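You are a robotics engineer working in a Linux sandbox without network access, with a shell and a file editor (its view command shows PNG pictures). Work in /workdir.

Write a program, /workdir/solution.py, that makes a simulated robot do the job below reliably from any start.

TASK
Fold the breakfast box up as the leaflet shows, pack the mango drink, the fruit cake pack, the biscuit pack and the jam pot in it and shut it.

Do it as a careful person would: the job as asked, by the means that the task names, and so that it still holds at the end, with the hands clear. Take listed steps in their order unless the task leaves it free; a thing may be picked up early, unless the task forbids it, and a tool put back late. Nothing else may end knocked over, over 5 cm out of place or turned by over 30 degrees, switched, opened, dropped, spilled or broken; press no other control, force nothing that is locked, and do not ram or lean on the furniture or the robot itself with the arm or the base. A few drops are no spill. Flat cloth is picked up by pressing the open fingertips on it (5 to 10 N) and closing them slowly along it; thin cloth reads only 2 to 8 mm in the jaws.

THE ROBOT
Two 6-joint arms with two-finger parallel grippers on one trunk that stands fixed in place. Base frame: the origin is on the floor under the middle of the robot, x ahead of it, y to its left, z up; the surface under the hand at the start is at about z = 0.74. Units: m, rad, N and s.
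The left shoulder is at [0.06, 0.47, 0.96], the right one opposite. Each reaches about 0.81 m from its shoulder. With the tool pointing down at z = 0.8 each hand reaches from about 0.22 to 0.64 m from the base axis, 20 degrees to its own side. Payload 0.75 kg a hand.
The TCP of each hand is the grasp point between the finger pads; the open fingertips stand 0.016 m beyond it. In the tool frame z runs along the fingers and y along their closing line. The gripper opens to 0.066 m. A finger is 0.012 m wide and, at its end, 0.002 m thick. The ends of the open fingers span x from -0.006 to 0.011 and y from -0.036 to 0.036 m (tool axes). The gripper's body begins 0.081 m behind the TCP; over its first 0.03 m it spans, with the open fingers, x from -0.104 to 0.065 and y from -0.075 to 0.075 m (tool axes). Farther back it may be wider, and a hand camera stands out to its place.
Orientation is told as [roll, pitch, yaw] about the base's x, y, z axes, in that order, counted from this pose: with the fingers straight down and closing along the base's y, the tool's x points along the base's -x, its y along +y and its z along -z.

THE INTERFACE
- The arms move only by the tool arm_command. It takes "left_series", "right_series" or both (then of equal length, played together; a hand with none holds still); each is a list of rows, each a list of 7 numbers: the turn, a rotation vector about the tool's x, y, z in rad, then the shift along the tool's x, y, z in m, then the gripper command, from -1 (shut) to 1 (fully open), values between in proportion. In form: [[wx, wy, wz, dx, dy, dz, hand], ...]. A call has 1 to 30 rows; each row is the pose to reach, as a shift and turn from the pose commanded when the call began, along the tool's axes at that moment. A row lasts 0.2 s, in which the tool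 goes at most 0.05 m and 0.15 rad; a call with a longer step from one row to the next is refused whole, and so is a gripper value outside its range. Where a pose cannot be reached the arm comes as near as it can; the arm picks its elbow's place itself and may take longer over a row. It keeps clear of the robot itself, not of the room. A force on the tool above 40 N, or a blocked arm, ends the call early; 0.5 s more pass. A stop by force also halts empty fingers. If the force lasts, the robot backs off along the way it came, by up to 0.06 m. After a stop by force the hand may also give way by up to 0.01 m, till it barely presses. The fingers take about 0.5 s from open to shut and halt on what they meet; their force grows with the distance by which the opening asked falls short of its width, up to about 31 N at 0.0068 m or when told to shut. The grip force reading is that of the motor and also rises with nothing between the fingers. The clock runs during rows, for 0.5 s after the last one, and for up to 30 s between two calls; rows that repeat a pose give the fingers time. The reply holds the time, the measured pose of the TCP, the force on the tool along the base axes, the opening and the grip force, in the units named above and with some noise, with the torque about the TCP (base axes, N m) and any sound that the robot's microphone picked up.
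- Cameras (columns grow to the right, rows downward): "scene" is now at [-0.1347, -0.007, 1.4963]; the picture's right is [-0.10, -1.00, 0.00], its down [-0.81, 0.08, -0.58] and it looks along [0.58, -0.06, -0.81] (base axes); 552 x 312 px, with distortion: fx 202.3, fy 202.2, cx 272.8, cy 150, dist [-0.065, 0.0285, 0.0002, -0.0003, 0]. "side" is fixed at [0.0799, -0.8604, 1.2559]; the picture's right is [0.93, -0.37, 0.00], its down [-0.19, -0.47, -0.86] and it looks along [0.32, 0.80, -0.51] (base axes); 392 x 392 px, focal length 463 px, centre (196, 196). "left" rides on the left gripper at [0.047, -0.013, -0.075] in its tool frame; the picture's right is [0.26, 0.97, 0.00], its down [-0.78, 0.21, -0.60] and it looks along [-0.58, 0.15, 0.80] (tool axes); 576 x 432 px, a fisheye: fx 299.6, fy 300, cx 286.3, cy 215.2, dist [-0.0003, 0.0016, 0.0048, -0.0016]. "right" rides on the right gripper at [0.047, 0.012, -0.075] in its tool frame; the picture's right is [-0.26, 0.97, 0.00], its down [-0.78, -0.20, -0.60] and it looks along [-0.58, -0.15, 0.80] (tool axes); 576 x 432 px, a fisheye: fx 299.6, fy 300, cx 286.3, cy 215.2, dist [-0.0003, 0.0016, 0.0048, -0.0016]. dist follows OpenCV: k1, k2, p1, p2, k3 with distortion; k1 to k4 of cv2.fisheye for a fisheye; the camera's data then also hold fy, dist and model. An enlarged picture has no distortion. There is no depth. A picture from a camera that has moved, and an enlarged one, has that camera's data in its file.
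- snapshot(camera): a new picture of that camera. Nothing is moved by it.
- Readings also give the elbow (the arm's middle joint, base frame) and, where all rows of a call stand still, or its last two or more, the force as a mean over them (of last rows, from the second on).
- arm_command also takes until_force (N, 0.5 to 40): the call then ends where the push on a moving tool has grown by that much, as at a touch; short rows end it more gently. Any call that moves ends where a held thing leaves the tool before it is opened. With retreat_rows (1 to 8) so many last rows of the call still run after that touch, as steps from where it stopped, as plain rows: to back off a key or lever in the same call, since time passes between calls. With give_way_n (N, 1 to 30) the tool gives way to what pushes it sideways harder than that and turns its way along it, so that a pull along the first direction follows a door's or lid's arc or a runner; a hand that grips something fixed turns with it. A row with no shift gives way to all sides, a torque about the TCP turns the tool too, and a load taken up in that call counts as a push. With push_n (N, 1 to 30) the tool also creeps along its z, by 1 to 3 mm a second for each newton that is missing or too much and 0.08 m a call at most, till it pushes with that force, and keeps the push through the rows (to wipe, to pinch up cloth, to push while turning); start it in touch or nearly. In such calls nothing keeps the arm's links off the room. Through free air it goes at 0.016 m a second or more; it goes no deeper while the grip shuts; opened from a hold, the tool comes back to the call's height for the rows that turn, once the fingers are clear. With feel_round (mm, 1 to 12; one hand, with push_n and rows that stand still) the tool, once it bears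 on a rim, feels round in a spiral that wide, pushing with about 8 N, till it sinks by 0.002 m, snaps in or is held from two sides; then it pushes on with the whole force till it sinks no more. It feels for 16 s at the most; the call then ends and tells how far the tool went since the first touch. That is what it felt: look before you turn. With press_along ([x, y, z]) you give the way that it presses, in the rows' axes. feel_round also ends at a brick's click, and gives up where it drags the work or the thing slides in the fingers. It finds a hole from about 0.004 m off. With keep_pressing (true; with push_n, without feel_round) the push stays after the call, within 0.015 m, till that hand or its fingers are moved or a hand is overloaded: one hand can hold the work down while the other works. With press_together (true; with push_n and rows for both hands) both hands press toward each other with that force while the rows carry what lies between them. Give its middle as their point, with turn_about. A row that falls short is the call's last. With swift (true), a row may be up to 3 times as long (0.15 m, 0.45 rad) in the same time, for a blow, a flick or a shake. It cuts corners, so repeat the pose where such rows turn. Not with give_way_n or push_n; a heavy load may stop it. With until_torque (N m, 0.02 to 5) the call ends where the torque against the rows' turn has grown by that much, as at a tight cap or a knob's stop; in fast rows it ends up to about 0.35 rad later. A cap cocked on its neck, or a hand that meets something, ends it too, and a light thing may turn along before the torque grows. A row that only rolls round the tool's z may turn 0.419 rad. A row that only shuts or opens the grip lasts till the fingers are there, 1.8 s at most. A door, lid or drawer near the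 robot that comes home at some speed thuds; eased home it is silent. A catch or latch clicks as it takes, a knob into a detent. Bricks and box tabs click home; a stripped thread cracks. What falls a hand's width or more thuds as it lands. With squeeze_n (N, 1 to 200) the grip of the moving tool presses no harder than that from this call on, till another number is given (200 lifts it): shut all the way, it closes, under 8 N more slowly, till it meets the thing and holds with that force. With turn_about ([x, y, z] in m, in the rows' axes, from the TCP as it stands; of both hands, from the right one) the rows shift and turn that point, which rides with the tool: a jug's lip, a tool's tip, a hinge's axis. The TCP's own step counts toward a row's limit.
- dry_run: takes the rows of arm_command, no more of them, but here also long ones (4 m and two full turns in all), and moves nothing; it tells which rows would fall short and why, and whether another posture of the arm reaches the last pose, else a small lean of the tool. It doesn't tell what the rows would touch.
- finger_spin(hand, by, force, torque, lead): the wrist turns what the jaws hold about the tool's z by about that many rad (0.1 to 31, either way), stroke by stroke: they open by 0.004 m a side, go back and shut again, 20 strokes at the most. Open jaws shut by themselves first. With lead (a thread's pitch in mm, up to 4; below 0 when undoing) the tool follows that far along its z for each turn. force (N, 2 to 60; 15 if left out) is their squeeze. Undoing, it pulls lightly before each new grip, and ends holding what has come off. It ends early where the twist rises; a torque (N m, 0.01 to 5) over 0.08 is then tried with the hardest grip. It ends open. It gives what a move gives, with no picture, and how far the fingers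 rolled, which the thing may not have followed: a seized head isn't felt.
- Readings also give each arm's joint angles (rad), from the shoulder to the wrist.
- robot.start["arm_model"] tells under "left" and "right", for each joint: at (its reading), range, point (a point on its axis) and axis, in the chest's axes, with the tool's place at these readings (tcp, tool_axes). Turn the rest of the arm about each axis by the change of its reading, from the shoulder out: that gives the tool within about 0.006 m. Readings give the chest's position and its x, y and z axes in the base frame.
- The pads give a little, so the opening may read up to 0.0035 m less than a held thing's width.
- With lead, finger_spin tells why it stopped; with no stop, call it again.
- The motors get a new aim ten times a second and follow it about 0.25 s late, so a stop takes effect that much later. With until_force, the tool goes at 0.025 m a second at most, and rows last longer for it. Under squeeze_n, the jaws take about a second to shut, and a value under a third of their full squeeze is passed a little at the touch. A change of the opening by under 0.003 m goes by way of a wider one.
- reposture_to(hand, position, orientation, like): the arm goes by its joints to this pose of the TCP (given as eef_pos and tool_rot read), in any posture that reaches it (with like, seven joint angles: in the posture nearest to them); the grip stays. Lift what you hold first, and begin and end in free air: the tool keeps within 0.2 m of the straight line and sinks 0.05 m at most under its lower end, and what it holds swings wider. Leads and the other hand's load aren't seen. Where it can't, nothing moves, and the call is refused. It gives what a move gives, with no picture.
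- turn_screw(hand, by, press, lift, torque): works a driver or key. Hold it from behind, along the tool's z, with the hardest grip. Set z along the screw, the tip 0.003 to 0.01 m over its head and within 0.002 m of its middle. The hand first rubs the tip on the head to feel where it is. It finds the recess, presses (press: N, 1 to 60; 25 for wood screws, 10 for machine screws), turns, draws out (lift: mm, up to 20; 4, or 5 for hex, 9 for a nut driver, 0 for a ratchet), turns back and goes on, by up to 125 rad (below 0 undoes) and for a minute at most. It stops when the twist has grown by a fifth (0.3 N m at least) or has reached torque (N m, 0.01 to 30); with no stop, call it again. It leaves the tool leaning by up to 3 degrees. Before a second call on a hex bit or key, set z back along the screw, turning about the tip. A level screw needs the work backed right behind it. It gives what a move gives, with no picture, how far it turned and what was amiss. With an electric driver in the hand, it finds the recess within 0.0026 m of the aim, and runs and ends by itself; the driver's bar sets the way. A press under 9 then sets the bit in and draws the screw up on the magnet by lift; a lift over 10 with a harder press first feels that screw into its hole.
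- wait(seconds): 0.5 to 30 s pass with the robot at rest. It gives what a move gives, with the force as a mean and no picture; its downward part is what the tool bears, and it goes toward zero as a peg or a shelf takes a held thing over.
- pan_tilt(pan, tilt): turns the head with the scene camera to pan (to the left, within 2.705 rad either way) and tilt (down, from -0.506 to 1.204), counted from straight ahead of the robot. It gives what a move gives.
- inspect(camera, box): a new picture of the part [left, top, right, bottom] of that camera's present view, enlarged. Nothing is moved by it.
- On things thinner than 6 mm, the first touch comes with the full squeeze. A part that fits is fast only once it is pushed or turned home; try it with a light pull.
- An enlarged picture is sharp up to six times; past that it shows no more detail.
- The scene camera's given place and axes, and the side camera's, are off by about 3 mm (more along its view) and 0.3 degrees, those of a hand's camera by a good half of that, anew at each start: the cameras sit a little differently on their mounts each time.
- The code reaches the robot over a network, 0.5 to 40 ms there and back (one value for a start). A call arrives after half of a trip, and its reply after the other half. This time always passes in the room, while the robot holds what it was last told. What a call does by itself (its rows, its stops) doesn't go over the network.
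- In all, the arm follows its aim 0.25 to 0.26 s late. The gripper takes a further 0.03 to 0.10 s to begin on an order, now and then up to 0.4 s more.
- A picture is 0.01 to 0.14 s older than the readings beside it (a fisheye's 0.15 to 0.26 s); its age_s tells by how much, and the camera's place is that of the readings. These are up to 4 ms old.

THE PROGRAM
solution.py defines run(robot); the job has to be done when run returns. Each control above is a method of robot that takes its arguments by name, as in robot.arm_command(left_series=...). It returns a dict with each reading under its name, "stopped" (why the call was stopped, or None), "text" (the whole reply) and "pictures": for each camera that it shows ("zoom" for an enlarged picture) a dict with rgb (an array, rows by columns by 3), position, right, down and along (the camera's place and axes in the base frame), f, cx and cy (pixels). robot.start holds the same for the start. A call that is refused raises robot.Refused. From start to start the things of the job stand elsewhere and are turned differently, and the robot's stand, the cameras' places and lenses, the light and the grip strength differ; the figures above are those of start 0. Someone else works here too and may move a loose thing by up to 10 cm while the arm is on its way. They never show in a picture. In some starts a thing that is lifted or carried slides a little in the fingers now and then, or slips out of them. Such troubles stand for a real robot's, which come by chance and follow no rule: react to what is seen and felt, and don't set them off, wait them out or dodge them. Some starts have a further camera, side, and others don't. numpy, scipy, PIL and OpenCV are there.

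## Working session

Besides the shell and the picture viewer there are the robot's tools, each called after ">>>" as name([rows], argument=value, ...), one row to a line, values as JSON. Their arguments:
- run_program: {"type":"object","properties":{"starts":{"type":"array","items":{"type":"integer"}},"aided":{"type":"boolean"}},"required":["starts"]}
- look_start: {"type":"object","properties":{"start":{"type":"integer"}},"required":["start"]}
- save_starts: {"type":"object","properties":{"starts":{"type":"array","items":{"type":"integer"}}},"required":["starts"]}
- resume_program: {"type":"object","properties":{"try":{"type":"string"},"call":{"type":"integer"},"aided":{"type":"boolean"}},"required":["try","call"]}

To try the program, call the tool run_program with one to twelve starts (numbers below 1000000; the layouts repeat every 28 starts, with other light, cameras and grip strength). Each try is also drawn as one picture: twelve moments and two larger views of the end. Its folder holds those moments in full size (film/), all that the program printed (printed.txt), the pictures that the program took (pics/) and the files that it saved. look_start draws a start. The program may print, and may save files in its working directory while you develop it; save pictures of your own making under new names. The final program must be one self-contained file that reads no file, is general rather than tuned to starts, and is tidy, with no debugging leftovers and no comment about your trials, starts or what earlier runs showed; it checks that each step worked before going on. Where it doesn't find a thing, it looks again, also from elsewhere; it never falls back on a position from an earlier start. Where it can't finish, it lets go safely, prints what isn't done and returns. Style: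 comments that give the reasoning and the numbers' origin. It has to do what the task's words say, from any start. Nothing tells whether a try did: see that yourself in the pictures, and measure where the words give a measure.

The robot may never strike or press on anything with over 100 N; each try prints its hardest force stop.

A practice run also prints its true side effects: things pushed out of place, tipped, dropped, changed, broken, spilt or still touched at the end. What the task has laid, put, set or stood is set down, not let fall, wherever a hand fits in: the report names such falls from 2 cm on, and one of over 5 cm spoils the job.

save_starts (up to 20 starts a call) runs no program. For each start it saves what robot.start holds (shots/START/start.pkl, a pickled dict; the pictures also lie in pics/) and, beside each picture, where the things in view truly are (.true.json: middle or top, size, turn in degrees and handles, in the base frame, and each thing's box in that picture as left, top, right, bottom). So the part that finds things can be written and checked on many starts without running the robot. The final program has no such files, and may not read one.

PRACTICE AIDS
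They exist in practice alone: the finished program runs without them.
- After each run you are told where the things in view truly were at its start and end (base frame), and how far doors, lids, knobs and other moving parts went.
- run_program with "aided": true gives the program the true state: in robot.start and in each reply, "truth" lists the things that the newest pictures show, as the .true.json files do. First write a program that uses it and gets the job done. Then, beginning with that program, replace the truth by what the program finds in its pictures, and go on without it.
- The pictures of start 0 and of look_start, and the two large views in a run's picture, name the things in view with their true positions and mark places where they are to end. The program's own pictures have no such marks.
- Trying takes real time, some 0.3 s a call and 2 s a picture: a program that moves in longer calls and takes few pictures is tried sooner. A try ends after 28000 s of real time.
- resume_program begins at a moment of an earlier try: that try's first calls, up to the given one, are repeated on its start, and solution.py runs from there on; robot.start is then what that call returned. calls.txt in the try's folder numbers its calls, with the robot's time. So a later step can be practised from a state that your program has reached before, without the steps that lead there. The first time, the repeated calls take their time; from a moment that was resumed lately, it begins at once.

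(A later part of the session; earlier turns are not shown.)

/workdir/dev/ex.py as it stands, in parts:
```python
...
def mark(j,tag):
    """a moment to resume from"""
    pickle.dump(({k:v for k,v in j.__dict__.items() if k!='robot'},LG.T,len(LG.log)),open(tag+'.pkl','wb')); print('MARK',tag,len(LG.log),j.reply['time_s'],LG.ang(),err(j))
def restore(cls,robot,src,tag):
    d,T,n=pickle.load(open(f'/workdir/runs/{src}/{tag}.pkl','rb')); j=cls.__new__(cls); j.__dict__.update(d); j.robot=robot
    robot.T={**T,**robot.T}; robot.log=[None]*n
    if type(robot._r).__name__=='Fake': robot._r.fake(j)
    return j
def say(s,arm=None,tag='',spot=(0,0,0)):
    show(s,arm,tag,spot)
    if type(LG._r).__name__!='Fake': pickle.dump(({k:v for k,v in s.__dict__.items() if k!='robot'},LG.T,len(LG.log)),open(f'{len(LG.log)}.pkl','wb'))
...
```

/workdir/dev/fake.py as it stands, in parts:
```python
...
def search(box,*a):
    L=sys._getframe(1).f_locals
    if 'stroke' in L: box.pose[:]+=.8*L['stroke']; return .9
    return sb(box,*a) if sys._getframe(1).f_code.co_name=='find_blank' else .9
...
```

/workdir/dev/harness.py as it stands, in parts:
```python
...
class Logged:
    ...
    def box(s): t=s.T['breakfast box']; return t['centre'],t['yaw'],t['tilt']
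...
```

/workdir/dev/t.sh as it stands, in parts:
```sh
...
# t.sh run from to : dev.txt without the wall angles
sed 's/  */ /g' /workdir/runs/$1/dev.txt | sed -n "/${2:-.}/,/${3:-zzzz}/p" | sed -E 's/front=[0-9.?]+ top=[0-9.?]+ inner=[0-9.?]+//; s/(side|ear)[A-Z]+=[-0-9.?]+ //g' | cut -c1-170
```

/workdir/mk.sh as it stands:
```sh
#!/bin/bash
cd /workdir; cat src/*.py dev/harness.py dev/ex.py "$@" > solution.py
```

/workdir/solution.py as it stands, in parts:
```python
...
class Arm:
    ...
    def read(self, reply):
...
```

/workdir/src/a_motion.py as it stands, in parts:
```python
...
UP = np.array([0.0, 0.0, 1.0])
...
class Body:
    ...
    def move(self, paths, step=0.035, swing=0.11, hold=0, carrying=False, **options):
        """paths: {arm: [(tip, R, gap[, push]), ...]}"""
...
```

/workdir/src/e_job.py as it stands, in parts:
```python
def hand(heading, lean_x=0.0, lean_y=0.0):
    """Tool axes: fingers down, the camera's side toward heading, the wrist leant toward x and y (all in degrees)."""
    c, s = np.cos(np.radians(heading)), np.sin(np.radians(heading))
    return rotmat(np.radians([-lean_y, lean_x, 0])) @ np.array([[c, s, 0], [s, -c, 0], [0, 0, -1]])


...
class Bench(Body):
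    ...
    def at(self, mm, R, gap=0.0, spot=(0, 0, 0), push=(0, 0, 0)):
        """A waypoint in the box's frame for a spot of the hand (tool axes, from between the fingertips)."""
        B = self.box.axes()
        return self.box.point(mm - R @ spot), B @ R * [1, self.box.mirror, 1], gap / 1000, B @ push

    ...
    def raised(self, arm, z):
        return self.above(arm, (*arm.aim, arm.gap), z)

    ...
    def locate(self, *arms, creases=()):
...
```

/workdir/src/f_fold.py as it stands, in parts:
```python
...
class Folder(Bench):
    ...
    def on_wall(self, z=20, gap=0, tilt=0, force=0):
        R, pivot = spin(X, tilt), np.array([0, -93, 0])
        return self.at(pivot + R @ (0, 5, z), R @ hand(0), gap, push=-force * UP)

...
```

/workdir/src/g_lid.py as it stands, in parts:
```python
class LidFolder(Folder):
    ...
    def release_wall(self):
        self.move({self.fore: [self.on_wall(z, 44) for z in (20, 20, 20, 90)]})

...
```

```bash
cd /workdir && for s in 36 54 39 32; do echo == $s; sed 's/  */ /g' runs/061_start$s/dev.txt | sed -n "/MARK fold_ears10/,/MARK roll_front/p" | sed -E 's/(side|ear)[A-Z]+=[-0-9.?]+ //g' | cut -c1-150 | head -34; done
```

```text
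== 36
MARK fold_ears10 167 269.5 err[-3.7 8.5 1. ]
 located (164, 0.008)
 missing [ 1. 10. 4.]
braced 172 281.4 r [-79. 42.5 13.5] F [-6. -6. 17.] 45.1 err[ 3.3 12.8 0.8]
 located (212, 0.009)
 side 93.49265494230052
 located (239, 0.01)
felt 178 286.4 l [ 2.7 -199.2 -0.5] F [ 5. -7. 4.] 66.0 err[-2.9 6.9 0.7]
hooked 180 290.9 l [ 1.3 -198.4 3.2] F [-8. -4. -2.] 66.0 front=1.3 top=1.1 err[-3.3 7.3 0.8]
arc 181 294.3 l [ 1.6 -185.1 45.6] F [ 1. -7. -3.] 66.0 front=12.5 top=14.8 inner=13.5 err[-2.9 7.7 0.8]
up 182 297.3 l [ 1.7 -121.3 81.3] F [ 2. -4. -1.] 66.0 front=64.4 top=8.1 inner=6.1 err[-2.7 8.3 0.6]
has front 186 302.3 l [ -0.4 -102. 51.3] F [-8. 4. -0.] 2.3 front=76.3 err[-2.7 8.3 0.6]
bent 188 308.2 l [ 0.3 -138.7 18.4] F [ 7. -5. 7.] 3.2 front=17.7 top=79.0 inner=10.0 err[-1.9 8.5 0.5]
back 189 310.1 l [ 3.6 -123.7 32.1] F [ 0. -2. 1.] 16.8 front=38.7 top=44.2 inner=1.5 err[-1.9 8.5 0.5]
MARK fold_front11 190 311.7 front=38.4 top=42.0 inner=1.5 err[-1.9 8.5 0.5]
 located (205, 0.009)
backed 193 317.7 l [ 2.8 -91.8 42.7] F [ 7. -10. 5.] 42.3 front=90.3 top=54.3 inner=3.1 err[-2.8 7.1 0.7]
(95, 6) 194 319.4 l [ 2.6 -70.4 39.3] F [ 7. -10. 10.] 50.6 front=90.2 top=69.4 inner=25.2 err[-2.8 7.1 0.7]
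(72, 0) 195 321.0 l [ 3.6 -71.4 48.8] F [-10. 0. -5.] 49.9 front=90.4 top=64.4 inner=14.6 err[-2.4 7.1 0.6]
122 196 323.3 l [ 8.5 -49.8 33.7] F [ 3. -5. 7.] 45.8 front=90.1 top=69.4 inner=53.8 err[-2.4 7.3 0.6]
 !! 197 row 4 (left hand): the held thing left the tool 
rolled 198 326.7 l [ 1.9 -67.6 14.3] F [ 15. -20. -0.] 25.3 front=88.9 top=74.8 inner=87.6 back=3.1 err[-6.6 8.1 1.8] tilt 3
pinched 199 328.7 l [ 2. -84.9 14.3] F [-10. 10. -8.] 9.0 front=90.1 top=68.5 inner=111.5 back=1.9 err[-7. 10.9 1.2] tilt 2
seated 203 338.2 l [ 5.9 -93.3 8.2] F [ 0. 0. 17.] 8.5 front=90.0 top=69.1 inner=110.9 back=1? err[-4.8 1.4 0.9]
seated 205 342.9 l [ 5.1 -93.2 8. ] F [-4. 4. 20.] 8.5 front=89.9 top=72.7 inner=107.5 err[-6.5 1.5 0.4]
seated 207 347.6 l [ -0.8 -88.9 23.3] F [ 0. 1. 25.] 8.7 front=89.9 top=73.1 inner=107.1 err[-8.8 5.7 0.9]
seated 209 352.3 l [ -1.3 -88.8 23. ] F [-2. 1. 24.] 8.5 front=89.8 top=73.6 inner=106.6 err[-9.1 6.2 0.6]
seated 211 357.2 l [ -0.7 -89.8 20.3] F [-5. 4. 24.] 8.5 front=89.8 top=74.4 inner=105.9 back=1? err[-9.4 5.2 0.6]
seated 213 361.8 l [ -0.2 -90. 21.9] F [-1. 1. 25.] 8.7 front=89.8 top=74.9 inner=105.3 back=1? err[-8.9 5.2 0.7] tilt 1
seated 215 366.5 l [ -0.8 -89.3 21.9] F [-3. 4. 25.] 8.7 front=89.7 top=76.1 inner=104.1 back=1? err[-9.4 6. 0.6] tilt 1
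seated 217 371.2 l [ -1.2 -89.2 22.9] F [-5. 4. 25.] 8.7 front=89.8 top=75.6 inner=104.7 err[-10.2 6. 0.6]
Trying again: the tabs do not click into their slots.
 located (24, 0.153)
Trying again: the box is not where it was.
== 54
MARK fold_ears10 166 266.1 err[-1.1 -3.9 0.1]
 located (185, 0.007)
 missing [-3. 12. 6.]
braced 171 277.3 r [-79.4 43.8 12.5] F [-11. -11. 16.] 43.5 err[ 6.2 2.2 -0.4]
 located (215, 0.008)
 side 93.70960366216806
 located (240, 0.009)
felt 177 282.5 l [ 2.7 -199.7 0.8] F [ 10. -13. 15.] 65.9 err[ 1.2 -5. -0.7]
hooked 179 286.8 l [ 2.4 -198. 4.2] F [-10. -4. -3.] 65.9 front=2.2 err[ 1. -4.2 -0.4]
arc 180 290.2 l [ 2.6 -183.8 46.2] F [ 1. -6. -3.] 65.9 front=14.5 top=13.6 inner=12.3 err[ 1.8 -3.4 -0.6]
up 181 293.1 l [ 1.9 -120.4 83.1] F [ 1. -2. -4.] 65.9 front=65.1 top=7.1 inner=6.0 err[ 2. -3. -0.9]
has front 185 298.1 l [ -3.5 -101.6 53.3] F [-8. 3. 0.] 2.2 front=76.5 err[ 2. -3. -0.9]
bent 187 304.0 l [ -1.4 -138.4 17.2] F [ 3. -3. 5.] 2.2 front=15.2 top=91.9 inner=4.3 err[ 3. -3. -1.1]
back 188 306.0 l [ 4.3 -124.8 31.4] F [ 3. -4. 1.] 16.5 front=35.5 top=50.9 inner=1.4 err[ 4. -3. -1.4]
MARK fold_front11 189 307.5 front=35.6 top=50.9 inner=1.4 err[ 4. -3. -1.4]
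 located (209, 0.009)
backed 192 313.7 l [ 2.4 -92.4 43.4] F [ 7. -9. 5.] 42.4 front=90.5 top=55.9 inner=2.1 err[ 0.2 -5.3 -0.3]
(95, 6) 193 315.9 l [ 2. -70.4 36.5] F [ 6. -8. 8.] 50.2 front=90.0 top=70.1 inner=32.3 err[-0. -3.9 -0.6]
(72, 0) 194 318.0 l [ 5.5 -76.7 45.4] F [ 2. -7. -3.] 56.4 front=68.1 top=69.3 inner=33.5 err[-0.4 -2.3 -1.1]
109 195 320.4 l [ 3.8 -51.9 43.7] F [ 8. -11. 19.] 48.6 front=69.9 top=48.5 inner=72.0 err[-0.8 -1.1 -1.3]
121 196 322.3 l [ 3.6 -51.9 35.6] F [ 9. -11. 19.] 44.6 front=74.6 top=20.3 inner=102.4 err[-0.8 -1.1 -1.3]
rolled 197 324.9 l [ 3.9 -51.4 17.4] F [ 13. -12. 5.] 40.0 front=89.8 top=8.7 inner=119.2 err[-0.8 -1.1 -1.3]
pinched 198 326.9 l [ 4.7 -79.2 14.2] F [-5. 9. -2.] 36.2 front=89.6 top=15.8 inner=120.2 err[ 1.2 -8.1 0.7]
seated 202 337.1 l [ 6.4 -94. 3.6] F [-5. 2. 21.] 22.7 front=90.1 top=36.4 inner=122.8 back=1? err[ 1.2 -17.7 -0.5]
seated 204 341.4 l [ 6.6 -94.2 3.5] F [-5. 4. 20.] 22.7 front=90.0 top=36.5 inner=122.8 back=1? err[ 1.5 -17.7 -0.5]
seated 206 345.7 l [ 6.8 -93.8 3.6] F [ 4. -2. 18.] 22.4 front=90.0 top=36.4 inner=123.1 back=1? err[ 1.2 -17.7 -0.6]
seated 208 350.0 l [ 5.8 -94.4 3.3] F [-4. 4. 26.] 22.4 front=90.0 top=36.1 inner=123.5 back=1? err[ 0.5 -18. -0.5]
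seated 210 354.5 l [ 5.8 -94.9 3.4] F [-5. 4. 26.] 22.1 front=90.1 top=35.7 inner=124.1 back=1? err[ 0.1 -18.2 -0.8]
seated 212 359.0 l [ 6.5 -95.3 3.4] F [ 3. -3. 22.] 21.9 front=90.1 top=35.4 inner=124.6 back=1? err[ 0.8 -18.5 -0.8]
seated 214 363.5 l [ 5.2 -95.3 3.5] F [-6. 4. 25.] 21.9 front=90.1 top=35.0 inner=125.2 back=1? err[ -0.2 -18.2 -0.8]
seated 216 368.0 l [ 5.5 -94.7 3.5] F [-7. 5. 25.] 21.6 front=90.1 top=34.6 inner=125.6 back=1? err[ 0. -17.7 -1. ]
Trying again: the tabs do not click into their slots.
 located (77, 0.005)
 missing [ -39. -301. 1.]
== 39
MARK fold_ears10 163 264.5 err[0.4 4.5 0.1]
 located (168, 0.011)
 missing [2. 9. 2.]
braced 168 275.8 r [-79.4 42.7 14.4] F [-10. -8. 16.] 45.2 err[6. 7.2 0.3]
 located (211, 0.012)
 side 93.79865588744234
 located (239, 0.013)
felt 174 280.8 l [ 2.2 -200.6 0.7] F [ 11. -16. 17.] 66.0 err[1.1 1.9 0.4]
hooked 176 285.0 l [ 0.8 -197.4 4.5] F [-4. -5. -3.] 66.0 front=1.6 top=1.1 err[0.9 2.7 0.4]
arc 177 288.4 l [ 1.3 -184.5 47.5] F [ 3. -7. -4.] 66.0 front=14.6 top=13.2 inner=11.9 err[1.1 2.9 0.4]
up 178 291.4 l [ 1.8 -121.4 82.3] F [ 8. -8. 1.] 66.0 front=63.9 top=7.8 inner=6.7 err[1.7 3.7 0.4]
has front 182 296.2 l [ -0.4 -102.6 51.8] F [-7. 4. 0.] 2.2 front=75.2 err[1.7 3.7 0.4]
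bent 184 302.1 l [ 0.1 -138.7 18.5] F [ 5. -5. 8.] 2.6 front=17.5 top=84.3 inner=8.5 err[2.1 3.7 0.4]
back 185 304.0 l [ 3.1 -124.1 33.5] F [ 6. -7. 2.] 16.3 front=37.9 top=45.4 inner=1.4 err[2.1 3.7 0.4]
MARK fold_front11 186 305.9 front=37.9 top=45.4 inner=1.4 err[2.1 3.7 0.4]
 located (205, 0.011)
backed 189 312.0 l [ 3. -92. 42.] F [ 12. -13. 8.] 42.3 front=90.5 top=55.8 inner=2.9 err[2.2 2.3 0.2]
(95, 6) 190 314.2 l [ 2.3 -70.9 38.6] F [ 6. -12. 11.] 50.2 front=90.1 top=69.6 inner=27.7 err[2.2 2.5 0.1]
 !! 191 row 5 (left hand): the held thing left the tool 
(72, 0) 192 316.9 l [ 3.8 -69.8 52. ] F [-2. -1. -4.] 49.6 front=90.4 top=60.1 inner=14.7 err[ 2.8 4.7 -0.6]
121 193 319.3 l [ 8.6 -48. 33.1] F [ 5. -6. 8.] 45.6 front=89.9 top=69.7 inner=54.9 err[ 3. 5.1 -0.4]
 !! 194 row 4 (left hand): the held thing left the tool 
rolled 195 322.7 l [ 4.4 -65.7 12.4] F [ 15. -20. -0.] 25.0 front=90.6 top=87.6 inner=73.3 err[0.4 5.3 0.4]
pinched 196 324.7 l [ 3.7 -84.7 15.5] F [-8. 10. -6.] 9.2 front=90.4 top=68.5 inner=111.5 err[-0.2 6.1 0.2]
seated 200 334.1 l [ 4.2 -91.4 15.7] F [ 2. -2. 23.] 8.3 front=90.2 top=65.5 inner=114.4 err[-0.3 -1.2 0. ]
seated 202 339.1 l [ 3.9 -91.7 12.5] F [-1. -0. 23.] 8.3 front=89.9 top=72.8 inner=107.4 back=1? err[-1. -1.5 0.1]
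seated 204 343.7 l [ 0.4 -88.9 21.4] F [-2. 2. 27.] 8.7 front=90.0 top=76.7 inner=103.6 err[-2.3 1.3 -0.2]
seated 206 348.1 l [ 1.1 -90.2 21.6] F [-1. -0. 28.] 8.7 front=89.8 top=79.3 inner=101.0 err[-2.3 0.3 -0.2]
 !! 208 {'heard': 'click, click'}
seated 208 353.3 l [ 0.9 -90. 23.7] F [ 0. -1. 29.] 8.7 front=89.7 top=80.1 inner=100.3 back=1? err[-2.5 0.5 -0. ]
MARK roll_front12 209 355.6 front=89.6 top=78.7 inner=100.3 back=-1? err[-2.6 -1.7 -0.2]
== 32
MARK fold_ears10 149 237.1 err[-3.5 2. 0.2]
 located (167, 0.009)
 missing [ 7. 10. 1.]
braced 154 248.8 r [-79. 44.9 12.9] F [-10. -7. 17.] 42.6 err[ 6.3 6.5 -0.3]
 located (212, 0.012)
 side 93.71370846026247
 located (238, 0.012)
felt 160 253.8 l [ 2.2 -197.2 -0.1] F [ 7. -10. 9.] 66.0 err[-1.3 1.6 -0.1]
hooked 162 258.1 l [ 1.6 -196.6 3.4] F [-6. -3. -4.] 66.0 front=1.5 err[-1.3 2. 0.1]
arc 163 261.4 l [ 2. -183.1 46.6] F [ 2. -6. -4.] 66.0 front=14.3 top=13.4 inner=12.1 err[-0.9 2.6 -0.1]
up 164 264.3 l [ 1.8 -121.4 82.1] F [ 5. -7. 2.] 66.0 front=63.5 top=7.6 inner=6.4 err[-0.5 3. -0.4]
has front 168 269.4 l [ -2.4 -100.9 53.4] F [-8. 6. 0.] 2.1 front=76.6 err[-0.5 3. -0.4]
bent 170 275.2 l [ 0.1 -137.5 16.9] F [ 3. -1. 3.] 2.2 front=15.0 top=90.6 inner=5.5 err[ 0.7 2.6 -0.7]
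back 171 277.2 l [ 3.3 -124. 32.7] F [ 2. -4. 1.] 16.4 front=35.9 top=50.1 inner=1.3 err[ 0.7 2.6 -0.7]
MARK fold_front11 172 279.1 front=36.0 top=50.0 inner=1.3 err[ 1.1 2.6 -0.7]
 located (205, 0.011)
backed 175 285.4 l [ 1.2 -91.4 43.5] F [ 7. -11. 4.] 42.4 front=90.5 top=53.2 inner=1.9 err[-1. 0.8 -0.1]
(95, 6) 176 287.1 l [ 1.4 -70.3 39.4] F [ 6. -11. 10.] 50.7 front=90.1 top=69.8 inner=23.7 err[-1. 0.8 -0.1]
(72, 0) 177 288.6 l [ 2.4 -71. 49.8] F [-6. 1. -6.] 49.9 front=90.5 top=64.5 inner=11.4 err[-1. 1.2 -0.3]
122 178 290.9 l [ 7. -49.7 33.7] F [ 4. -4. 6.] 45.6 front=89.9 top=70.9 inner=51.7 err[-0.8 1.2 -0.4]
 !! 179 row 3 (left hand): the held thing left the tool 
 !! 180 row 5 (left hand): the held thing left the tool 
rolled 181 295.0 l [ 3.3 -64.7 13.7] F [ 13. -21. 1.] 25.4 front=90.5 top=90.8 inner=68.7 back=1.2 err[-4.4 3.2 -0.3] tilt 1
pinched 182 296.9 l [ 2.1 -84.9 15. ] F [-7. 8. -5.] 9.1 front=90.4 top=69.2 inner=110.8 err[-5. 3.6 -0.1]
seated 186 306.4 l [ 3.9 -91.9 14.9] F [ 0. -0. 26.] 8.2 front=90.0 top=69.3 inner=110.7 back=1? err[-3.4 -3.5 -0.2]
seated 188 311.3 l [ 3.7 -92.2 11.6] F [-3. 3. 24.] 8.3 front=90.0 top=75.4 inner=104.9 back=1? err[-3.8 -3.8 0.1]
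 !! 190 {'heard': 'click, click'}
seated 190 320.5 l [ 2.1 -89.9 13.9] F [-2. 3. 18.] 9.0 front=89.6 top=80.8 inner=99.6 err[-5.4 -1.5 -0.2]
MARK roll_front12 191 322.4 front=89.5 top=80.2 inner=98.8 back=-1? err[-4.9 -2.5 -0.1]
```

```bash
cd /workdir && cat > dev/rollstat.py <<'E'
import glob,re,sys
for d in sorted(sum((glob.glob(f'/workdir/runs/{p}*') for p in sys.argv[1:]),[])):
    out=[];on=False
    for l in open(d+'/dev.txt'):
        if l.startswith('backed'): on=True
        if not on: continue
        g=lambda n:(re.search(n+r'=([-0-9.]+)',l) or [0,'0'])[1].split('.')[0]
        if 'click' in l and '!!' in l: out.append('C'*l.count('click'))
        elif l.startswith('seated'):
            p=[float(v) for v in re.search(r'\[(.*?)\]',l)[1].split()]
            out.append(f"s{g('top')}@{p[2]:.0f}")
        elif re.match(r'\(|\d|rolled|pinched',l): out.append(f"{l[0] if l[0] in 'rp' else ''}{g('top')}/{g('inner')}"+('' if int(g('front'))>86 else '!'+g('front')))
        if l.startswith(('MARK','Trying')): out.append('-> '+g('top')); break
    print(d[14:].replace('start',''),*out)
E
python3 dev/rollstat.py 057 058 061
```

```text
057_8 69/24 67/13 82/46 r91/68 p69/110 s69@15 s75@21 s79@21 CC s80@22 -> 79
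058_1 82/22 60/16 70/57 r77/85 p69/110 s68@16 s73@10 s80@15 CC -> 79
058_14 74/26 63/13 71/61 r92/65 p69/110 s78@19 CC s80@23 -> 79
058_16 70/23 60/9 70/51 92/50 r93/66 p70/110 s70@12 CC s80@23 -> 79
058_17 69/24 66/12 71/50 r91/67 p69/110 s78@16 CC s80@20 -> 79
058_18 69/24 62/11 70/50 r89/69 p69/110 s74@17 s79@16 CC s80@16 -> 79
058_19 86/7 66/4 97/24 r91/68 p69/110 s69@16 s74@13 CC s80@16 -> 79
058_20 69/25 63/12 76/50 r87/72 p68/111 s72@13 CC s80@10 -> 79
058_23 69/25 60/11 72/54 r91/67 p69/110 s79@12 CC -> 79
058_24 69/24 65/12 70/49 79/62 r90/69 p69/110 s71@16 s78@20 CC s80@20 -> 79
058_25 68/25 63/12 72/51 r97/59 p71/100 CC s80@18 -> 79
058_6 91/10 72/4 98/24 r96/60 p69/110 s77@19 CC s82@10 -> 81
058_7 69/24 62/11 70/52 r90/69 p69/110 s80@13 CC -> 79
061_28 71/22 66/11 71/51 r95/61 p69/111 s73@16 CC s79@21 -> 79
061_30 69/21 64/10 70/51 r96/60 p78/88 CC s79@20 -> 79
061_31 69/24 62/12 83/44 r94/65 p69/110 s76@9 CC s80@15 -> 80
061_32 69/23 64/11 70/51 r90/68 p69/110 s69@15 s75@12 CC s80@14 -> 80
061_33 69/24 65/12 71/52 r91/63 p77/90 CC s80@20 -> 79
061_34 71/23 65/11!84 70/53 88/54 r93/65 p69/110 CC s80@12 -> 79
061_36 69/25 64/14 69/53 r74/87 p68/111 s69@8 s72@8 s73@23 s73@23 s74@20 s74@22 s76@22 s75@23 -> 0
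061_37 69/24 65/12 82/44 r91/68 p69/111 s69@15 s77@13 CC s81@8 -> 80
061_38 71/28 64/15 71/51 r97/60 p82/81 s76@17 CC s81@16 -> 80
061_39 69/27 60/14 69/54 r87/73 p68/111 s65@16 s72@12 s76@21 s79@22 CC s80@24 -> 78
061_40 70/24 66/12 77/51!86 r93/65 p69/111 s69@20 CC s79@24 -> 78
061_54 70/32 69/33!68 48/72!69 20/102!74 r8/119 p15/120 s36@4 s36@4 s36@4 s36@3 s35@3 s35@3 s35@4 s34@4 -> 0
```

```bash
cd /workdir && for r in 040 041 042; do echo == $r; sed 's/  */ /g' runs/${r}_*/dev.txt | sed -E 's/(side|ear)[A-Z]+=[-0-9.?]+ //g' | cut -c1-130 | head -9; done; sed -n '/^def experiment/,$p' runs/040_*/solution.py | head -20 | cut -c1-200; cat > /tmp/b.py <<'E'
import glob,re,pickle
for d in sorted(glob.glob('/workdir/runs/05[78]*')+glob.glob('/workdir/runs/061*')):
    t=open(d+'/dev.txt').read()
    h=re.search(r'has front (\d+).*?\].*?\] ([0-9.]+)',t); b=re.search(r'bent (\d+).*?\].*?\] ([0-9.]+).*top=([0-9.]+)\S* inner=([0-9.]+)',t)
    L=pickle.load(open(d+'/log.pkl','rb'))[1]; r=L[int(b[1])-1][2]; n='left' if 'left_series' in L[int(b[1])-1][1] else 'right'
    print(d[14:].replace('start',''),h[2],b[2],b[3],b[4],r[n+'_finger_force'],end=' | ')
E
python3 /tmp/b.py
```

```text
== 040
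free 151 286.0 l [ -1.1 -88.1 92.4] F [-0. 0. -4.] 30.6 front=89.8 top=69.6 inner=108.7 err[12.4 7.8 -1.3]
0 155 292.5 l [ 0. -87.7 55.6] F [-3. 0. 8.] 39.4 front=89.8 top=69.8 inner=108.6 err[3.8 1.8 0.2]
12 156 294.2 l [ -0. -87.6 55.6] F [-5. 4. 20.] 39.4 front=89.8 top=70.0 inner=108.2 err[3.8 1.8 0.2]
20 157 295.8 l [ 0. -87.8 55.6] F [-7. 6. 28.] 39.1 front=89.7 top=70.2 inner=107.9 err[3.8 1.8 0.2]
28 158 297.4 l [ 0.1 -88. 55.6] F [-5. 4. 32.] 39.1 front=89.7 top=70.4 inner=107.7 err[4. 1.8 0. ]
MARK home 159 298.7 front=89.7 top=70.0 inner=108.0 err[ 8.6 -3.4 -0.2]
== 041
in 151 285.1 l [ 0.6 -68.2 14.7] F [-1. 1. 2.] 33.7 front=89.8 top=69.6 inner=108.8 err[ 2.6 5.6 -0.3]
0 152 286.7 l [ 1.6 -79.1 15.5] F [-9. 12. -5.] 34.3 front=89.8 top=69.6 inner=108.8 err[3.2 4.6 0.1]
4 153 287.9 l [ 1.7 -81. 15.6] F [-4. 9. -5.] 34.3 front=89.8 top=69.6 inner=108.8 err[4. 2.6 0.5]
8 154 289.0 l [ 1.5 -83.4 16.1] F [-6. 12. -4.] 34.7 front=89.8 top=69.5 inner=108.8 err[5. 0.4 1.2]
12 155 290.2 l [ 1.3 -86.9 16.4] F [-6. 14. -2.] 35.0 front=89.8 top=69.5 inner=108.8 err[ 6. -2.8 2.2]
16 156 291.4 l [ 0.5 -90.6 17.1] F [-4. 11. -2.] 35.0 front=89.8 top=69.5 inner=108.9 err[ 7.2 -6.8 3.8]
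MARK home 157 293.3 front=89.8 top=69.5 inner=108.9 err[ 7.4 -7. 3.9]
== 042
in 151 284.7 l [ 0.4 -84.8 22.9] F [-1. 2. 2.] 33.7 front=89.8 top=69.6 inner=108.8 err[ 2.6 5.6 -0.3]
(22, 12, 0, 0) 152 286.1 l [ 0.6 -83.8 21.2] F [-2. 3. 2.] 11.9 front=89.8 top=69.6 inner=108.8 err[ 3. 5.2 -0.2]
(22, 7, 3, 0) 153 287.2 l [ 0.7 -83.3 21.1] F [ 6. -8. 4.] 9.5 front=89.9 top=69.5 inner=108.9 err[ 3. 5. -0.2]
(18, 7, 3, 6) 154 288.6 l [ 0.7 -83.2 20.6] F [ 1. -3. 14.] 9.5 front=89.9 top=69.5 inner=108.9 err[ 3. 5. -0.2]
(14, 7, 3, 10) 155 290.0 l [ 0.4 -83.3 16.3] F [ 1. -2. 15.] 9.9 front=89.9 top=69.5 inner=109.0 err[ 3. 5.2 -0.2]
(14, 4, 3, 10) 156 291.4 l [ 0.4 -83.6 15.8] F [ 1. -3. 15.] 8.5 front=89.9 top=71.9 inner=108.3 err[ 3. 5.2 -0.2]
 !! 157 {'heard': 'click, click'}
(10, 4, 3, 18) 157 293.3 l [ 0.6 -83.6 10.9] F [-3. 2. 19.] 8.8 front=89.9 top=79.9 inner=100.5 err[ 3. 5.2 -0.2]
(10, 0, 3, 22) 158 294.5 l [ 1. -83.7 9.1] F [ 0. -2. 22.] 8.2 front=89.9 top=80.0 inner=100.5 err[ 3. 5.2 -0.2]
def experiment(robot):
    j=restore(Folder,robot,'039_start7','roll'); a=j.fore
    j.move({j.rear:[j.bracing('far',6,0,1)]+[j.bracing('far',6)]*2+[j.bracing('far',90)]}); j.say(a,'free')
    j.box.angles.update(front=90,top=80,inner=100); j.box.angles['near side']=89
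    j.travel({a:[j.at((0,-88,90),hand(-90),40)], j.rear:[j.at((0,260,100),hand(0))]}); j.locate(a)
    for f in (0,12,20,28):
        j.move({a:[j.at((0,-88,55),hand(-90),40,push=-f*UP)]},hold=4); j.say(a,f)
    j.move({a:[j.raised(a,90)]}); mark(j,'home')Traceback (most recent call last):
  File "/tmp/b.py", line 5, in <module>
    L=pickle.load(open(d+'/log.pkl','rb'))[1]; r=L[int(b[1])-1][2]; n='left' if 'left_series' in L[int(b[1])-1][1] else 'right'
                                                       ~^^^
TypeError: 'NoneType' object is not subscriptable
```

```bash
cd /workdir && sed -i 's/^    L=pickle/    if not (b and h): continue\n    L=pickle/' /tmp/b.py && sed -i "s/glob.glob('\/workdir\/runs\/05\[78\]\*')/glob.glob('\/workdir\/runs\/058*')/" /tmp/b.py && python3 /tmp/b.py; sed 's/  */ /g' runs/061_start36/dev.txt | tail -12 | cut -c1-100; sed -n '218,232p' runs/061_start36/calls.txt; ls runs/061_start36/pics | tail -22 | head -8
```

```text
058_1 2.2 2.4 88.5 6.9 33.1 | 058_14 2.3 2.3 92.0 4.5 30.8 | 058_16 2.2 2.2 92.4 5.3 32.9 | 058_17 2.2 2.4 91.3 4.6 28.6 | 058_18 2.2 2.4 90.3 7.1 32.2 | 058_19 2.0 2.2 90.0 7.8 33.1 | 058_20 2.1 2.4 89.9 4.4 27.0 | 058_23 2.2 2.2 90.5 4.7 28.1 | 058_24 2.1 2.1 90.6 4.4 33.2 | 058_25 2.2 2.2 90.9 5.3 28.0 | 058_6 2.1 2.1 94.2 4.3 32.1 | 058_7 2.0 2.4 90.7 4.2 25.9 | 061_28 2.2 2.2 89.3 4.2 31.8 | 061_30 2.1 2.4 87.6 8.6 25.7 | 061_31 2.3 2.6 88.0 6.5 21.1 | 061_32 2.1 2.2 90.6 5.5 33.6 | 061_33 2.2 2.2 88.8 9.6 28.6 | 061_34 2.2 2.2 90.8 4.6 24.9 | 061_36 2.3 3.2 79.0 10.0 21.4 | 061_37 2.2 2.2 90.1 7.6 33.3 | 061_38 2.5 2.7 89.4 5.5 19.8 | 061_39 2.2 2.6 84.3 8.5 32.0 | 061_40 2.1 2.4 90.8 4.6 32.8 | 061_54 2.2 2.2 91.9 4.3 33.0 | seated 217 371.2 l [ -1.2 -89.2 22.9] F [-5. 4. 25.] 8.7 front=89.8 top=75.6 inner=104.7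 sideR=88.6 
Trying again: the tabs do not click into their slots.
 located (24, 0.153)
Trying again: the box is not where it was.
 located (32, 0.152)
Trying again: the box is not where it was.
 located (32, 0.152)
Trying again: the box is not where it was.
 located (32, 0.152)
Trying again: the box is not where it was.
 located (30, 0.151)
experiment:1556 work:1454 attempt:1434 roll_front:955 brace:908 locate:702 Error Failed('the box is 
218 373.3 s arm_command
219 375.3 s arm_command
220 378.9 s arm_command
221 379.7 s reposture_to
222 380.4 s reposture_to
223 381.4 s pan_tilt
224 382.4 s wait
225 382.4 s snapshot
226 383.7 s arm_command
227 383.7 s inspect
228 385.6 s arm_command
229 387.3 s arm_command
230 388.4 s pan_tilt
231 389.4 s wait
232 389.4 s snapshot
224_zoom.json
224_zoom.png
260_scene.json
260_scene.png
262_zoom.json
262_zoom.png
267_scene.json
267_scene.png
```

```bash
cd /workdir && for s in 32 36 54 28 33 40; do echo == $s; sed 's/  */ /g' runs/061_start$s/dev.txt | sed -n "/^backed/,/^pinched/p" | grep -v '!!' | sed -E 's/(earB|sideL|earFL)[A-Z]*=[-0-9.?]+ //g; s/ [0-9]+ [0-9.]+ l / /' | cut -c1-150; done
```

```text
== 32
backed [ 1.2 -91.4 43.5] F [ 7. -11. 4.] 42.4 front=90.5 top=53.2 inner=1.9 sideR=77.0 earFR=102.8 err[-1. 0.8 -0.1]
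(95, 6) [ 1.4 -70.3 39.4] F [ 6. -11. 10.] 50.7 front=90.1 top=69.8 inner=23.7 sideR=86.6 earFR=109.5 err[-1. 0.8 -0.1]
(72, 0) [ 2.4 -71. 49.8] F [-6. 1. -6.] 49.9 front=90.5 top=64.5 inner=11.4 sideR=83.5 earFR=101.5 err[-1. 1.2 -0.3]
122 [ 7. -49.7 33.7] F [ 4. -4. 6.] 45.6 front=89.9 top=70.9 inner=51.7 sideR=87.1 earFR=93.2 err[-0.8 1.2 -0.4]
rolled [ 3.3 -64.7 13.7] F [ 13. -21. 1.] 25.4 front=90.5 top=90.8 inner=68.7 back=1.2 sideR=89.4 earFR=90.8 err[-4.4 3.2 -0.3] tilt 1
pinched [ 2.1 -84.9 15. ] F [-7. 8. -5.] 9.1 front=90.4 top=69.2 inner=110.8 sideR=88.3 earFR=89.9 err[-5. 3.6 -0.1]
== 36
backed [ 2.8 -91.8 42.7] F [ 7. -10. 5.] 42.3 front=90.3 top=54.3 inner=3.1 sideR=77.6 earFR=102.7 err[-2.8 7.1 0.7]
(95, 6) [ 2.6 -70.4 39.3] F [ 7. -10. 10.] 50.6 front=90.2 top=69.4 inner=25.2 sideR=86.7 earFR=108.0 err[-2.8 7.1 0.7]
(72, 0) [ 3.6 -71.4 48.8] F [-10. 0. -5.] 49.9 front=90.4 top=64.4 inner=14.6 sideR=83.7 earFR=101.6 err[-2.4 7.1 0.6]
122 [ 8.5 -49.8 33.7] F [ 3. -5. 7.] 45.8 front=90.1 top=69.4 inner=53.8 sideR=86.9 earFR=93.5 err[-2.4 7.3 0.6]
rolled [ 1.9 -67.6 14.3] F [ 15. -20. -0.] 25.3 front=88.9 top=74.8 inner=87.6 back=3.1 sideR=88.1 earFR=90.0 err[-6.6 8.1 1.8] tilt 3
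pinched [ 2. -84.9 14.3] F [-10. 10. -8.] 9.0 front=90.1 top=68.5 inner=111.5 back=1.9 sideR=88.3 earFR=89.7 err[-7. 10.9 1.2] tilt 2
== 54
backed [ 2.4 -92.4 43.4] F [ 7. -9. 5.] 42.4 front=90.5 top=55.9 inner=2.1 sideR=77.5 earFR=103.8 err[ 0.2 -5.3 -0.3]
(95, 6) [ 2. -70.4 36.5] F [ 6. -8. 8.] 50.2 front=90.0 top=70.1 inner=32.3 sideR=87.8 earFR=101.0 err[-0. -3.9 -0.6]
(72, 0) [ 5.5 -76.7 45.4] F [ 2. -7. -3.] 56.4 front=68.1 top=69.3 inner=33.5 sideR=84.5 earFR=86.1 err[-0.4 -2.3 -1.1]
109 [ 3.8 -51.9 43.7] F [ 8. -11. 19.] 48.6 front=69.9 top=48.5 inner=72.0 sideR=90.1 earFR=88.5 err[-0.8 -1.1 -1.3]
121 [ 3.6 -51.9 35.6] F [ 9. -11. 19.] 44.6 front=74.6 top=20.3 inner=102.4 sideR=90.2 earFR=88.8 err[-0.8 -1.1 -1.3]
rolled [ 3.9 -51.4 17.4] F [ 13. -12. 5.] 40.0 front=89.8 top=8.7 inner=119.2 sideR=84.0 earFR=89.6 err[-0.8 -1.1 -1.3]
pinched [ 4.7 -79.2 14.2] F [-5. 9. -2.] 36.2 front=89.6 top=15.8 inner=120.2 sideR=84.7 earFR=89.5 err[ 1.2 -8.1 0.7]
== 28
backed [ 1.8 -90.7 42.9] F [ 7. -10. 4.] 42.5 front=90.0 top=53.9 inner=2.3 sideR=76.9 earFR=102.5 err[1.1 2.3 0.1]
(95, 6) [ 2.8 -69.9 39. ] F [ 5. -9. 9.] 50.4 front=89.8 top=71.7 inner=22.7 sideR=87.1 earFR=109.0 err[ 1.3 2.3 -0.1]
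(72, 0) [ 3. -70.5 48.4] F [-7. 1. -6.] 49.0 front=90.2 top=66.6 inner=11.3 sideR=84.0 earFR=101.2 err[ 1.5 2.5 -0.1]
121 [ 8.9 -48.9 34.1] F [ 4. -4. 6.] 45.4 front=89.8 top=71.4 inner=51.4 sideR=87.1 earFR=93.2 err[ 1.5 2.7 -0.1]
rolled [ 5.2 -62.7 12.4] F [ 13. -18. 2.] 26.6 front=90.6 top=95.8 inner=61.7 sideR=90.2 earFR=92.0 err[-0.9 5.1 0.2]
pinched [ 5.4 -83.7 16.4] F [-7. 9. -3.] 9.4 front=90.5 top=69.0 inner=111.0 sideR=88.3 earFR=89.9 err[-0.7 5.1 0.4]
== 33
backed [ 1.7 -91.3 43. ] F [ 9. -11. 5.] 42.3 front=90.4 top=54.0 inner=2.3 sideR=76.6 earFR=103.6 err[3.8 6.2 0.6]
(95, 6) [ 1.6 -70. 39.2] F [ 6. -10. 10.] 51.0 front=90.1 top=69.8 inner=24.3 sideR=86.8 earFR=110.4 err[3.8 6.4 0.6]
(72, 0) [ 2.5 -70.8 48.9] F [-6. -0. -5.] 49.8 front=90.4 top=65.6 inner=12.6 sideR=83.8 earFR=101.8 err[4. 6.4 0.6]
122 [ 8.4 -48.6 32.7] F [-0. -3. 7.] 46.5 front=89.8 top=71.0 inner=52.5 sideR=87.1 earFR=93.1 err[4. 6.8 0.3]
rolled [ 1.1 -62.4 21. ] F [ 9. -16. 6.] 25.2 front=90.5 top=91.6 inner=63.6 sideR=89.4 earFR=90.7 err[ 1. 11.8 0.4]
pinched [ 1.1 -79.1 24.3] F [-6. 10. -2.] 16.0 front=89.6 top=77.1 inner=90.9 sideR=88.4 earFR=90.6 err[ 0.6 12.2 0.6]
== 40
backed [ 2.3 -92.8 43.6] F [ 7. -10. 6.] 42.3 front=90.3 top=54.1 inner=2.0 sideR=76.3 earFR=103.5 err[ 0.5 -1.7 0.3]
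(95, 6) [ 1.8 -71.3 39.8] F [ 9. -12. 12.] 50.8 front=90.1 top=70.0 inner=24.2 sideR=86.9 earFR=110.8 err[ 0.5 -1.7 0.3]
(72, 0) [ 3.4 -71. 49.2] F [-4. -2. -6.] 49.3 front=90.3 top=66.0 inner=12.3 sideR=83.8 earFR=102.0 err[ 1.5 -0.1 -0.1]
126 [ 11. -48.1 28.4] F [ 5. -6. 6.] 46.5 front=86.9 top=77.9 inner=51.0 sideR=87.8 earFR=89.3 err[ 1.5 0.3 -0.3]
rolled [ 2.8 -64.2 17.1] F [ 16. -19. 3.] 24.8 front=90.6 top=93.0 inner=65.5 sideR=89.7 earFR=91.7 err[-1.9 3.7 0.1]
pinched [ 1.9 -83.6 20.8] F [-1. 4. -2.] 9.1 front=90.5 top=69.0 inner=111.0 sideR=88.4 earFR=90.0 err[-2.9 4.1 0.2]
```

```bash
cd /workdir && cat > dev/e15.py <<'E'
def experiment(robot):
    j=restore(Job,robot,'061_start36','207'); a=j.fore
    j.move({a: [j.on_wall(14, 4), j.on_wall(14, 4), j.on_wall(14, 13), j.on_wall(24, 13)]}, hold=1)
    j.box.angles.update({'front': 90, 'top': 82, 'inner': 98, 'near side': 89, 'far side': 89,'near front ear': 90, 'far front ear': 90})
    j.release_wall(); j.say(a,'free')
    j.move({a:[j.at((0,-88,90),hand(-90),44)]}); j.locate(a)
    for f in (0,8,14,20,26):
        j.move({a:[j.at((0,-87,55),hand(-90),44,push=-f*UP)]},hold=4); j.say(a,f)
    j.move({a:[j.raised(a,90)]}); mark(j,'home')
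E
./mk.sh dev/e15.py
```

```text
(no output)
```

>>> resume_program(try="061_start36", call=207, aided=true)

```text
start 36: the program ran to its end; ended at 364 s after 11 calls; force stops 0; side effects: none; picture: runs/062_start36/film.png
truly, at the start (base frame, m): breakfast box middle [0.403, 0.111, 0.741], turned 169.0 degrees; mango drink middle [0.311, 0.506, 0.756], turned 35.0 degrees; breakfast box inside top [0.403, 0.109, 0.743], turned 169.0 degrees; fruit cake pack middle [0.515, 0.508, 0.756], turned 132.0 degrees; biscuit pack middle [0.317, -0.327, 0.753], turned 112.0 degrees; jam pot middle [0.508, -0.282, 0.757], turned -107.0 degrees; breakfast box lid middle [0.361, -0.114, 0.741], turned to 0.0 degrees (shut 90.0, open 0.0); breakfast box back wall middle [0.382, -0.004, 0.741], turned to -0.0 degrees (shut 90.0, open 0.0); breakfast box right front ear middle [0.305, 0.249, 0.741], turned to -0.0 degrees (shut 90.0, open 0.0); breakfast box right lid wing middle [0.25, -0.097, 0.741], turned to 0.0 degrees (shut 90.0, open 0.0); breakfast box inner wall middle [0.436, 0.283, 0.741], turned to -0.0 degrees (shut 90.0, open 0.0); breakfast box wall top middle [0.431, 0.255, 0.741], turned to -0.0 degrees (shut 90.0, open 0.0); breakfast box right back ear middle [0.262, 0.019, 0.741], turned to 0.0 degrees (shut 90.0, open 0.0); breakfast box front wall middle [0.425, 0.226, 0.741], turned to -0.0 degrees (shut 90.0, open 0.0); breakfast box left lid wing middle [0.47, -0.138, 0.741], turned to 0.0 degrees (shut 90.0, open 0.0); breakfast box lid flap middle [0.341, -0.22, 0.741], turned to 0.0 degrees (shut 90.0, open 0.0)
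truly, at the end (base frame, m): breakfast box middle [0.441, 0.024, 0.742], turned 176.0 degrees; mango drink middle [0.311, 0.506, 0.756], turned 35.0 degrees; breakfast box inside top [0.441, 0.022, 0.743], turned 176.0 degrees; fruit cake pack middle [0.515, 0.508, 0.756], turned 132.0 degrees; biscuit pack middle [0.389, -0.438, 0.753], turned 180.0 degrees; jam pot middle [0.514, -0.442, 0.757], turned 154.0 degrees; breakfast box wall top middle [0.447, 0.112, 0.793], turned to 83.3 degrees (shut 90.0, open 0.0); breakfast box inner wall middle [0.447, 0.108, 0.768], turned to 95.8 degrees (shut 90.0, open 0.0); breakfast box front wall middle [0.447, 0.115, 0.767], turned to 89.5 degrees (shut 90.0, open 0.0); breakfast box left front ear middle [0.515, 0.107, 0.768], turned to 89.6 degrees (shut 90.0, open 0.0); breakfast box right front ear middle [0.38, 0.117, 0.768], turned to 89.6 degrees (shut 90.0, open 0.0); breakfast box lid flap middle [0.417, -0.312, 0.742], turned to 0.0 degrees (shut 90.0, open 0.0); breakfast box left side middle [0.538, 0.017, 0.767], turned to 88.8 degrees (shut 90.0, open 0.0); breakfast box right side middle [0.344, 0.031, 0.767], turned to 88.8 degrees (shut 90.0, open 0.0); breakfast box lid middle [0.425, -0.205, 0.741], turned to 0.1 degrees (shut 90.0, open 0.0); breakfast box right lid wing middle [0.313, -0.201, 0.742], turned to 0.2 degrees (shut 90.0, open 0.0)
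truly, parts that move: breakfast box lid turns from 90 (shut) to 0 (open) degrees: 0 at the start, -0.3 to 0.9 on the way, 0.1 at the end; breakfast box back wall turns from 90 (shut) to 0 (open) degrees: -0 at the start, -0.1 to 3.1 on the way, 2.1 at the end; breakfast box right front ear turns from 90 (shut) to 0 (open) degrees: -0 at the start, -0.5 to 154.5 on the way, 89.6 at the end; breakfast box right lid wing turns from 90 (shut) to 0 (open) degrees: 0 at the start, 0 to 0.3 on the way, 0.2 at the end; breakfast box inner wall turns from 90 (shut) to 0 (open) degrees: -0 at the start, -0 to 112.7 on the way, 95.8 at the end; breakfast box wall top turns from 90 (shut) to 0 (open) degrees: -0 at the start, -0.2 to 83.3 on the way, 83.3 at the end; breakfast box right back ear turns from 90 (shut) to 0 (open) degrees: 0 at the start, -0.5 to 159 on the way, 90.6 at the end; breakfast box front wall turns from 90 (shut) to 0 (open) degrees: -0 at the start, -0 to 90.4 on the way, 89.5 at the end
```

```bash
cd /workdir && sed 's/  */ /g' runs/062_*/dev.txt | sed -E 's/(side|ear)[A-Z]+=[-0-9.?]+ //g' | cut -c1-150
```

```text
free 209 351.3 l [ -0.2 -90.8 91.9] F [-0. -0. -3.] 43.7 front=89.7 top=72.4 inner=106.4 back=-1? err[-8.8 4.4 0.9]
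 located (278, 0.01)
0 213 356.9 l [ 0.8 -88.7 57.4] F [2. 0. 2.] 43.7 front=89.7 top=72.4 inner=106.4 back=-1? err[-3.6 6. 0.4]
8 214 358.4 l [ 1.1 -89.4 55.1] F [-1. 1. 13.] 43.5 front=89.7 top=73.4 inner=105.5 err[-3.6 6. 0.4]
14 215 359.9 l [ 1.3 -89.4 54.6] F [-2. 1. 14.] 43.2 front=89.6 top=77.5 inner=101.5 err[-3.6 6. 0.4]
 !! 216 {'heard': 'click, click'}
20 216 361.5 l [ 1.4 -89.5 54.1] F [-8. 7. 23.] 43.2 front=89.5 top=81.5 inner=97.6 back=1? err[-3.6 6. 0.4] tilt 1
26 217 363.0 l [ 1.6 -89.8 53.8] F [-9. 7. 26.] 43.2 front=89.5 top=83.0 inner=96.2 back=1? err[-3.7 5.7 0.2] tilt 1
MARK home 218 364.3 front=89.5 top=83.3 inner=95.8 back=-1? err[ 0.4 0. -0.1]
```

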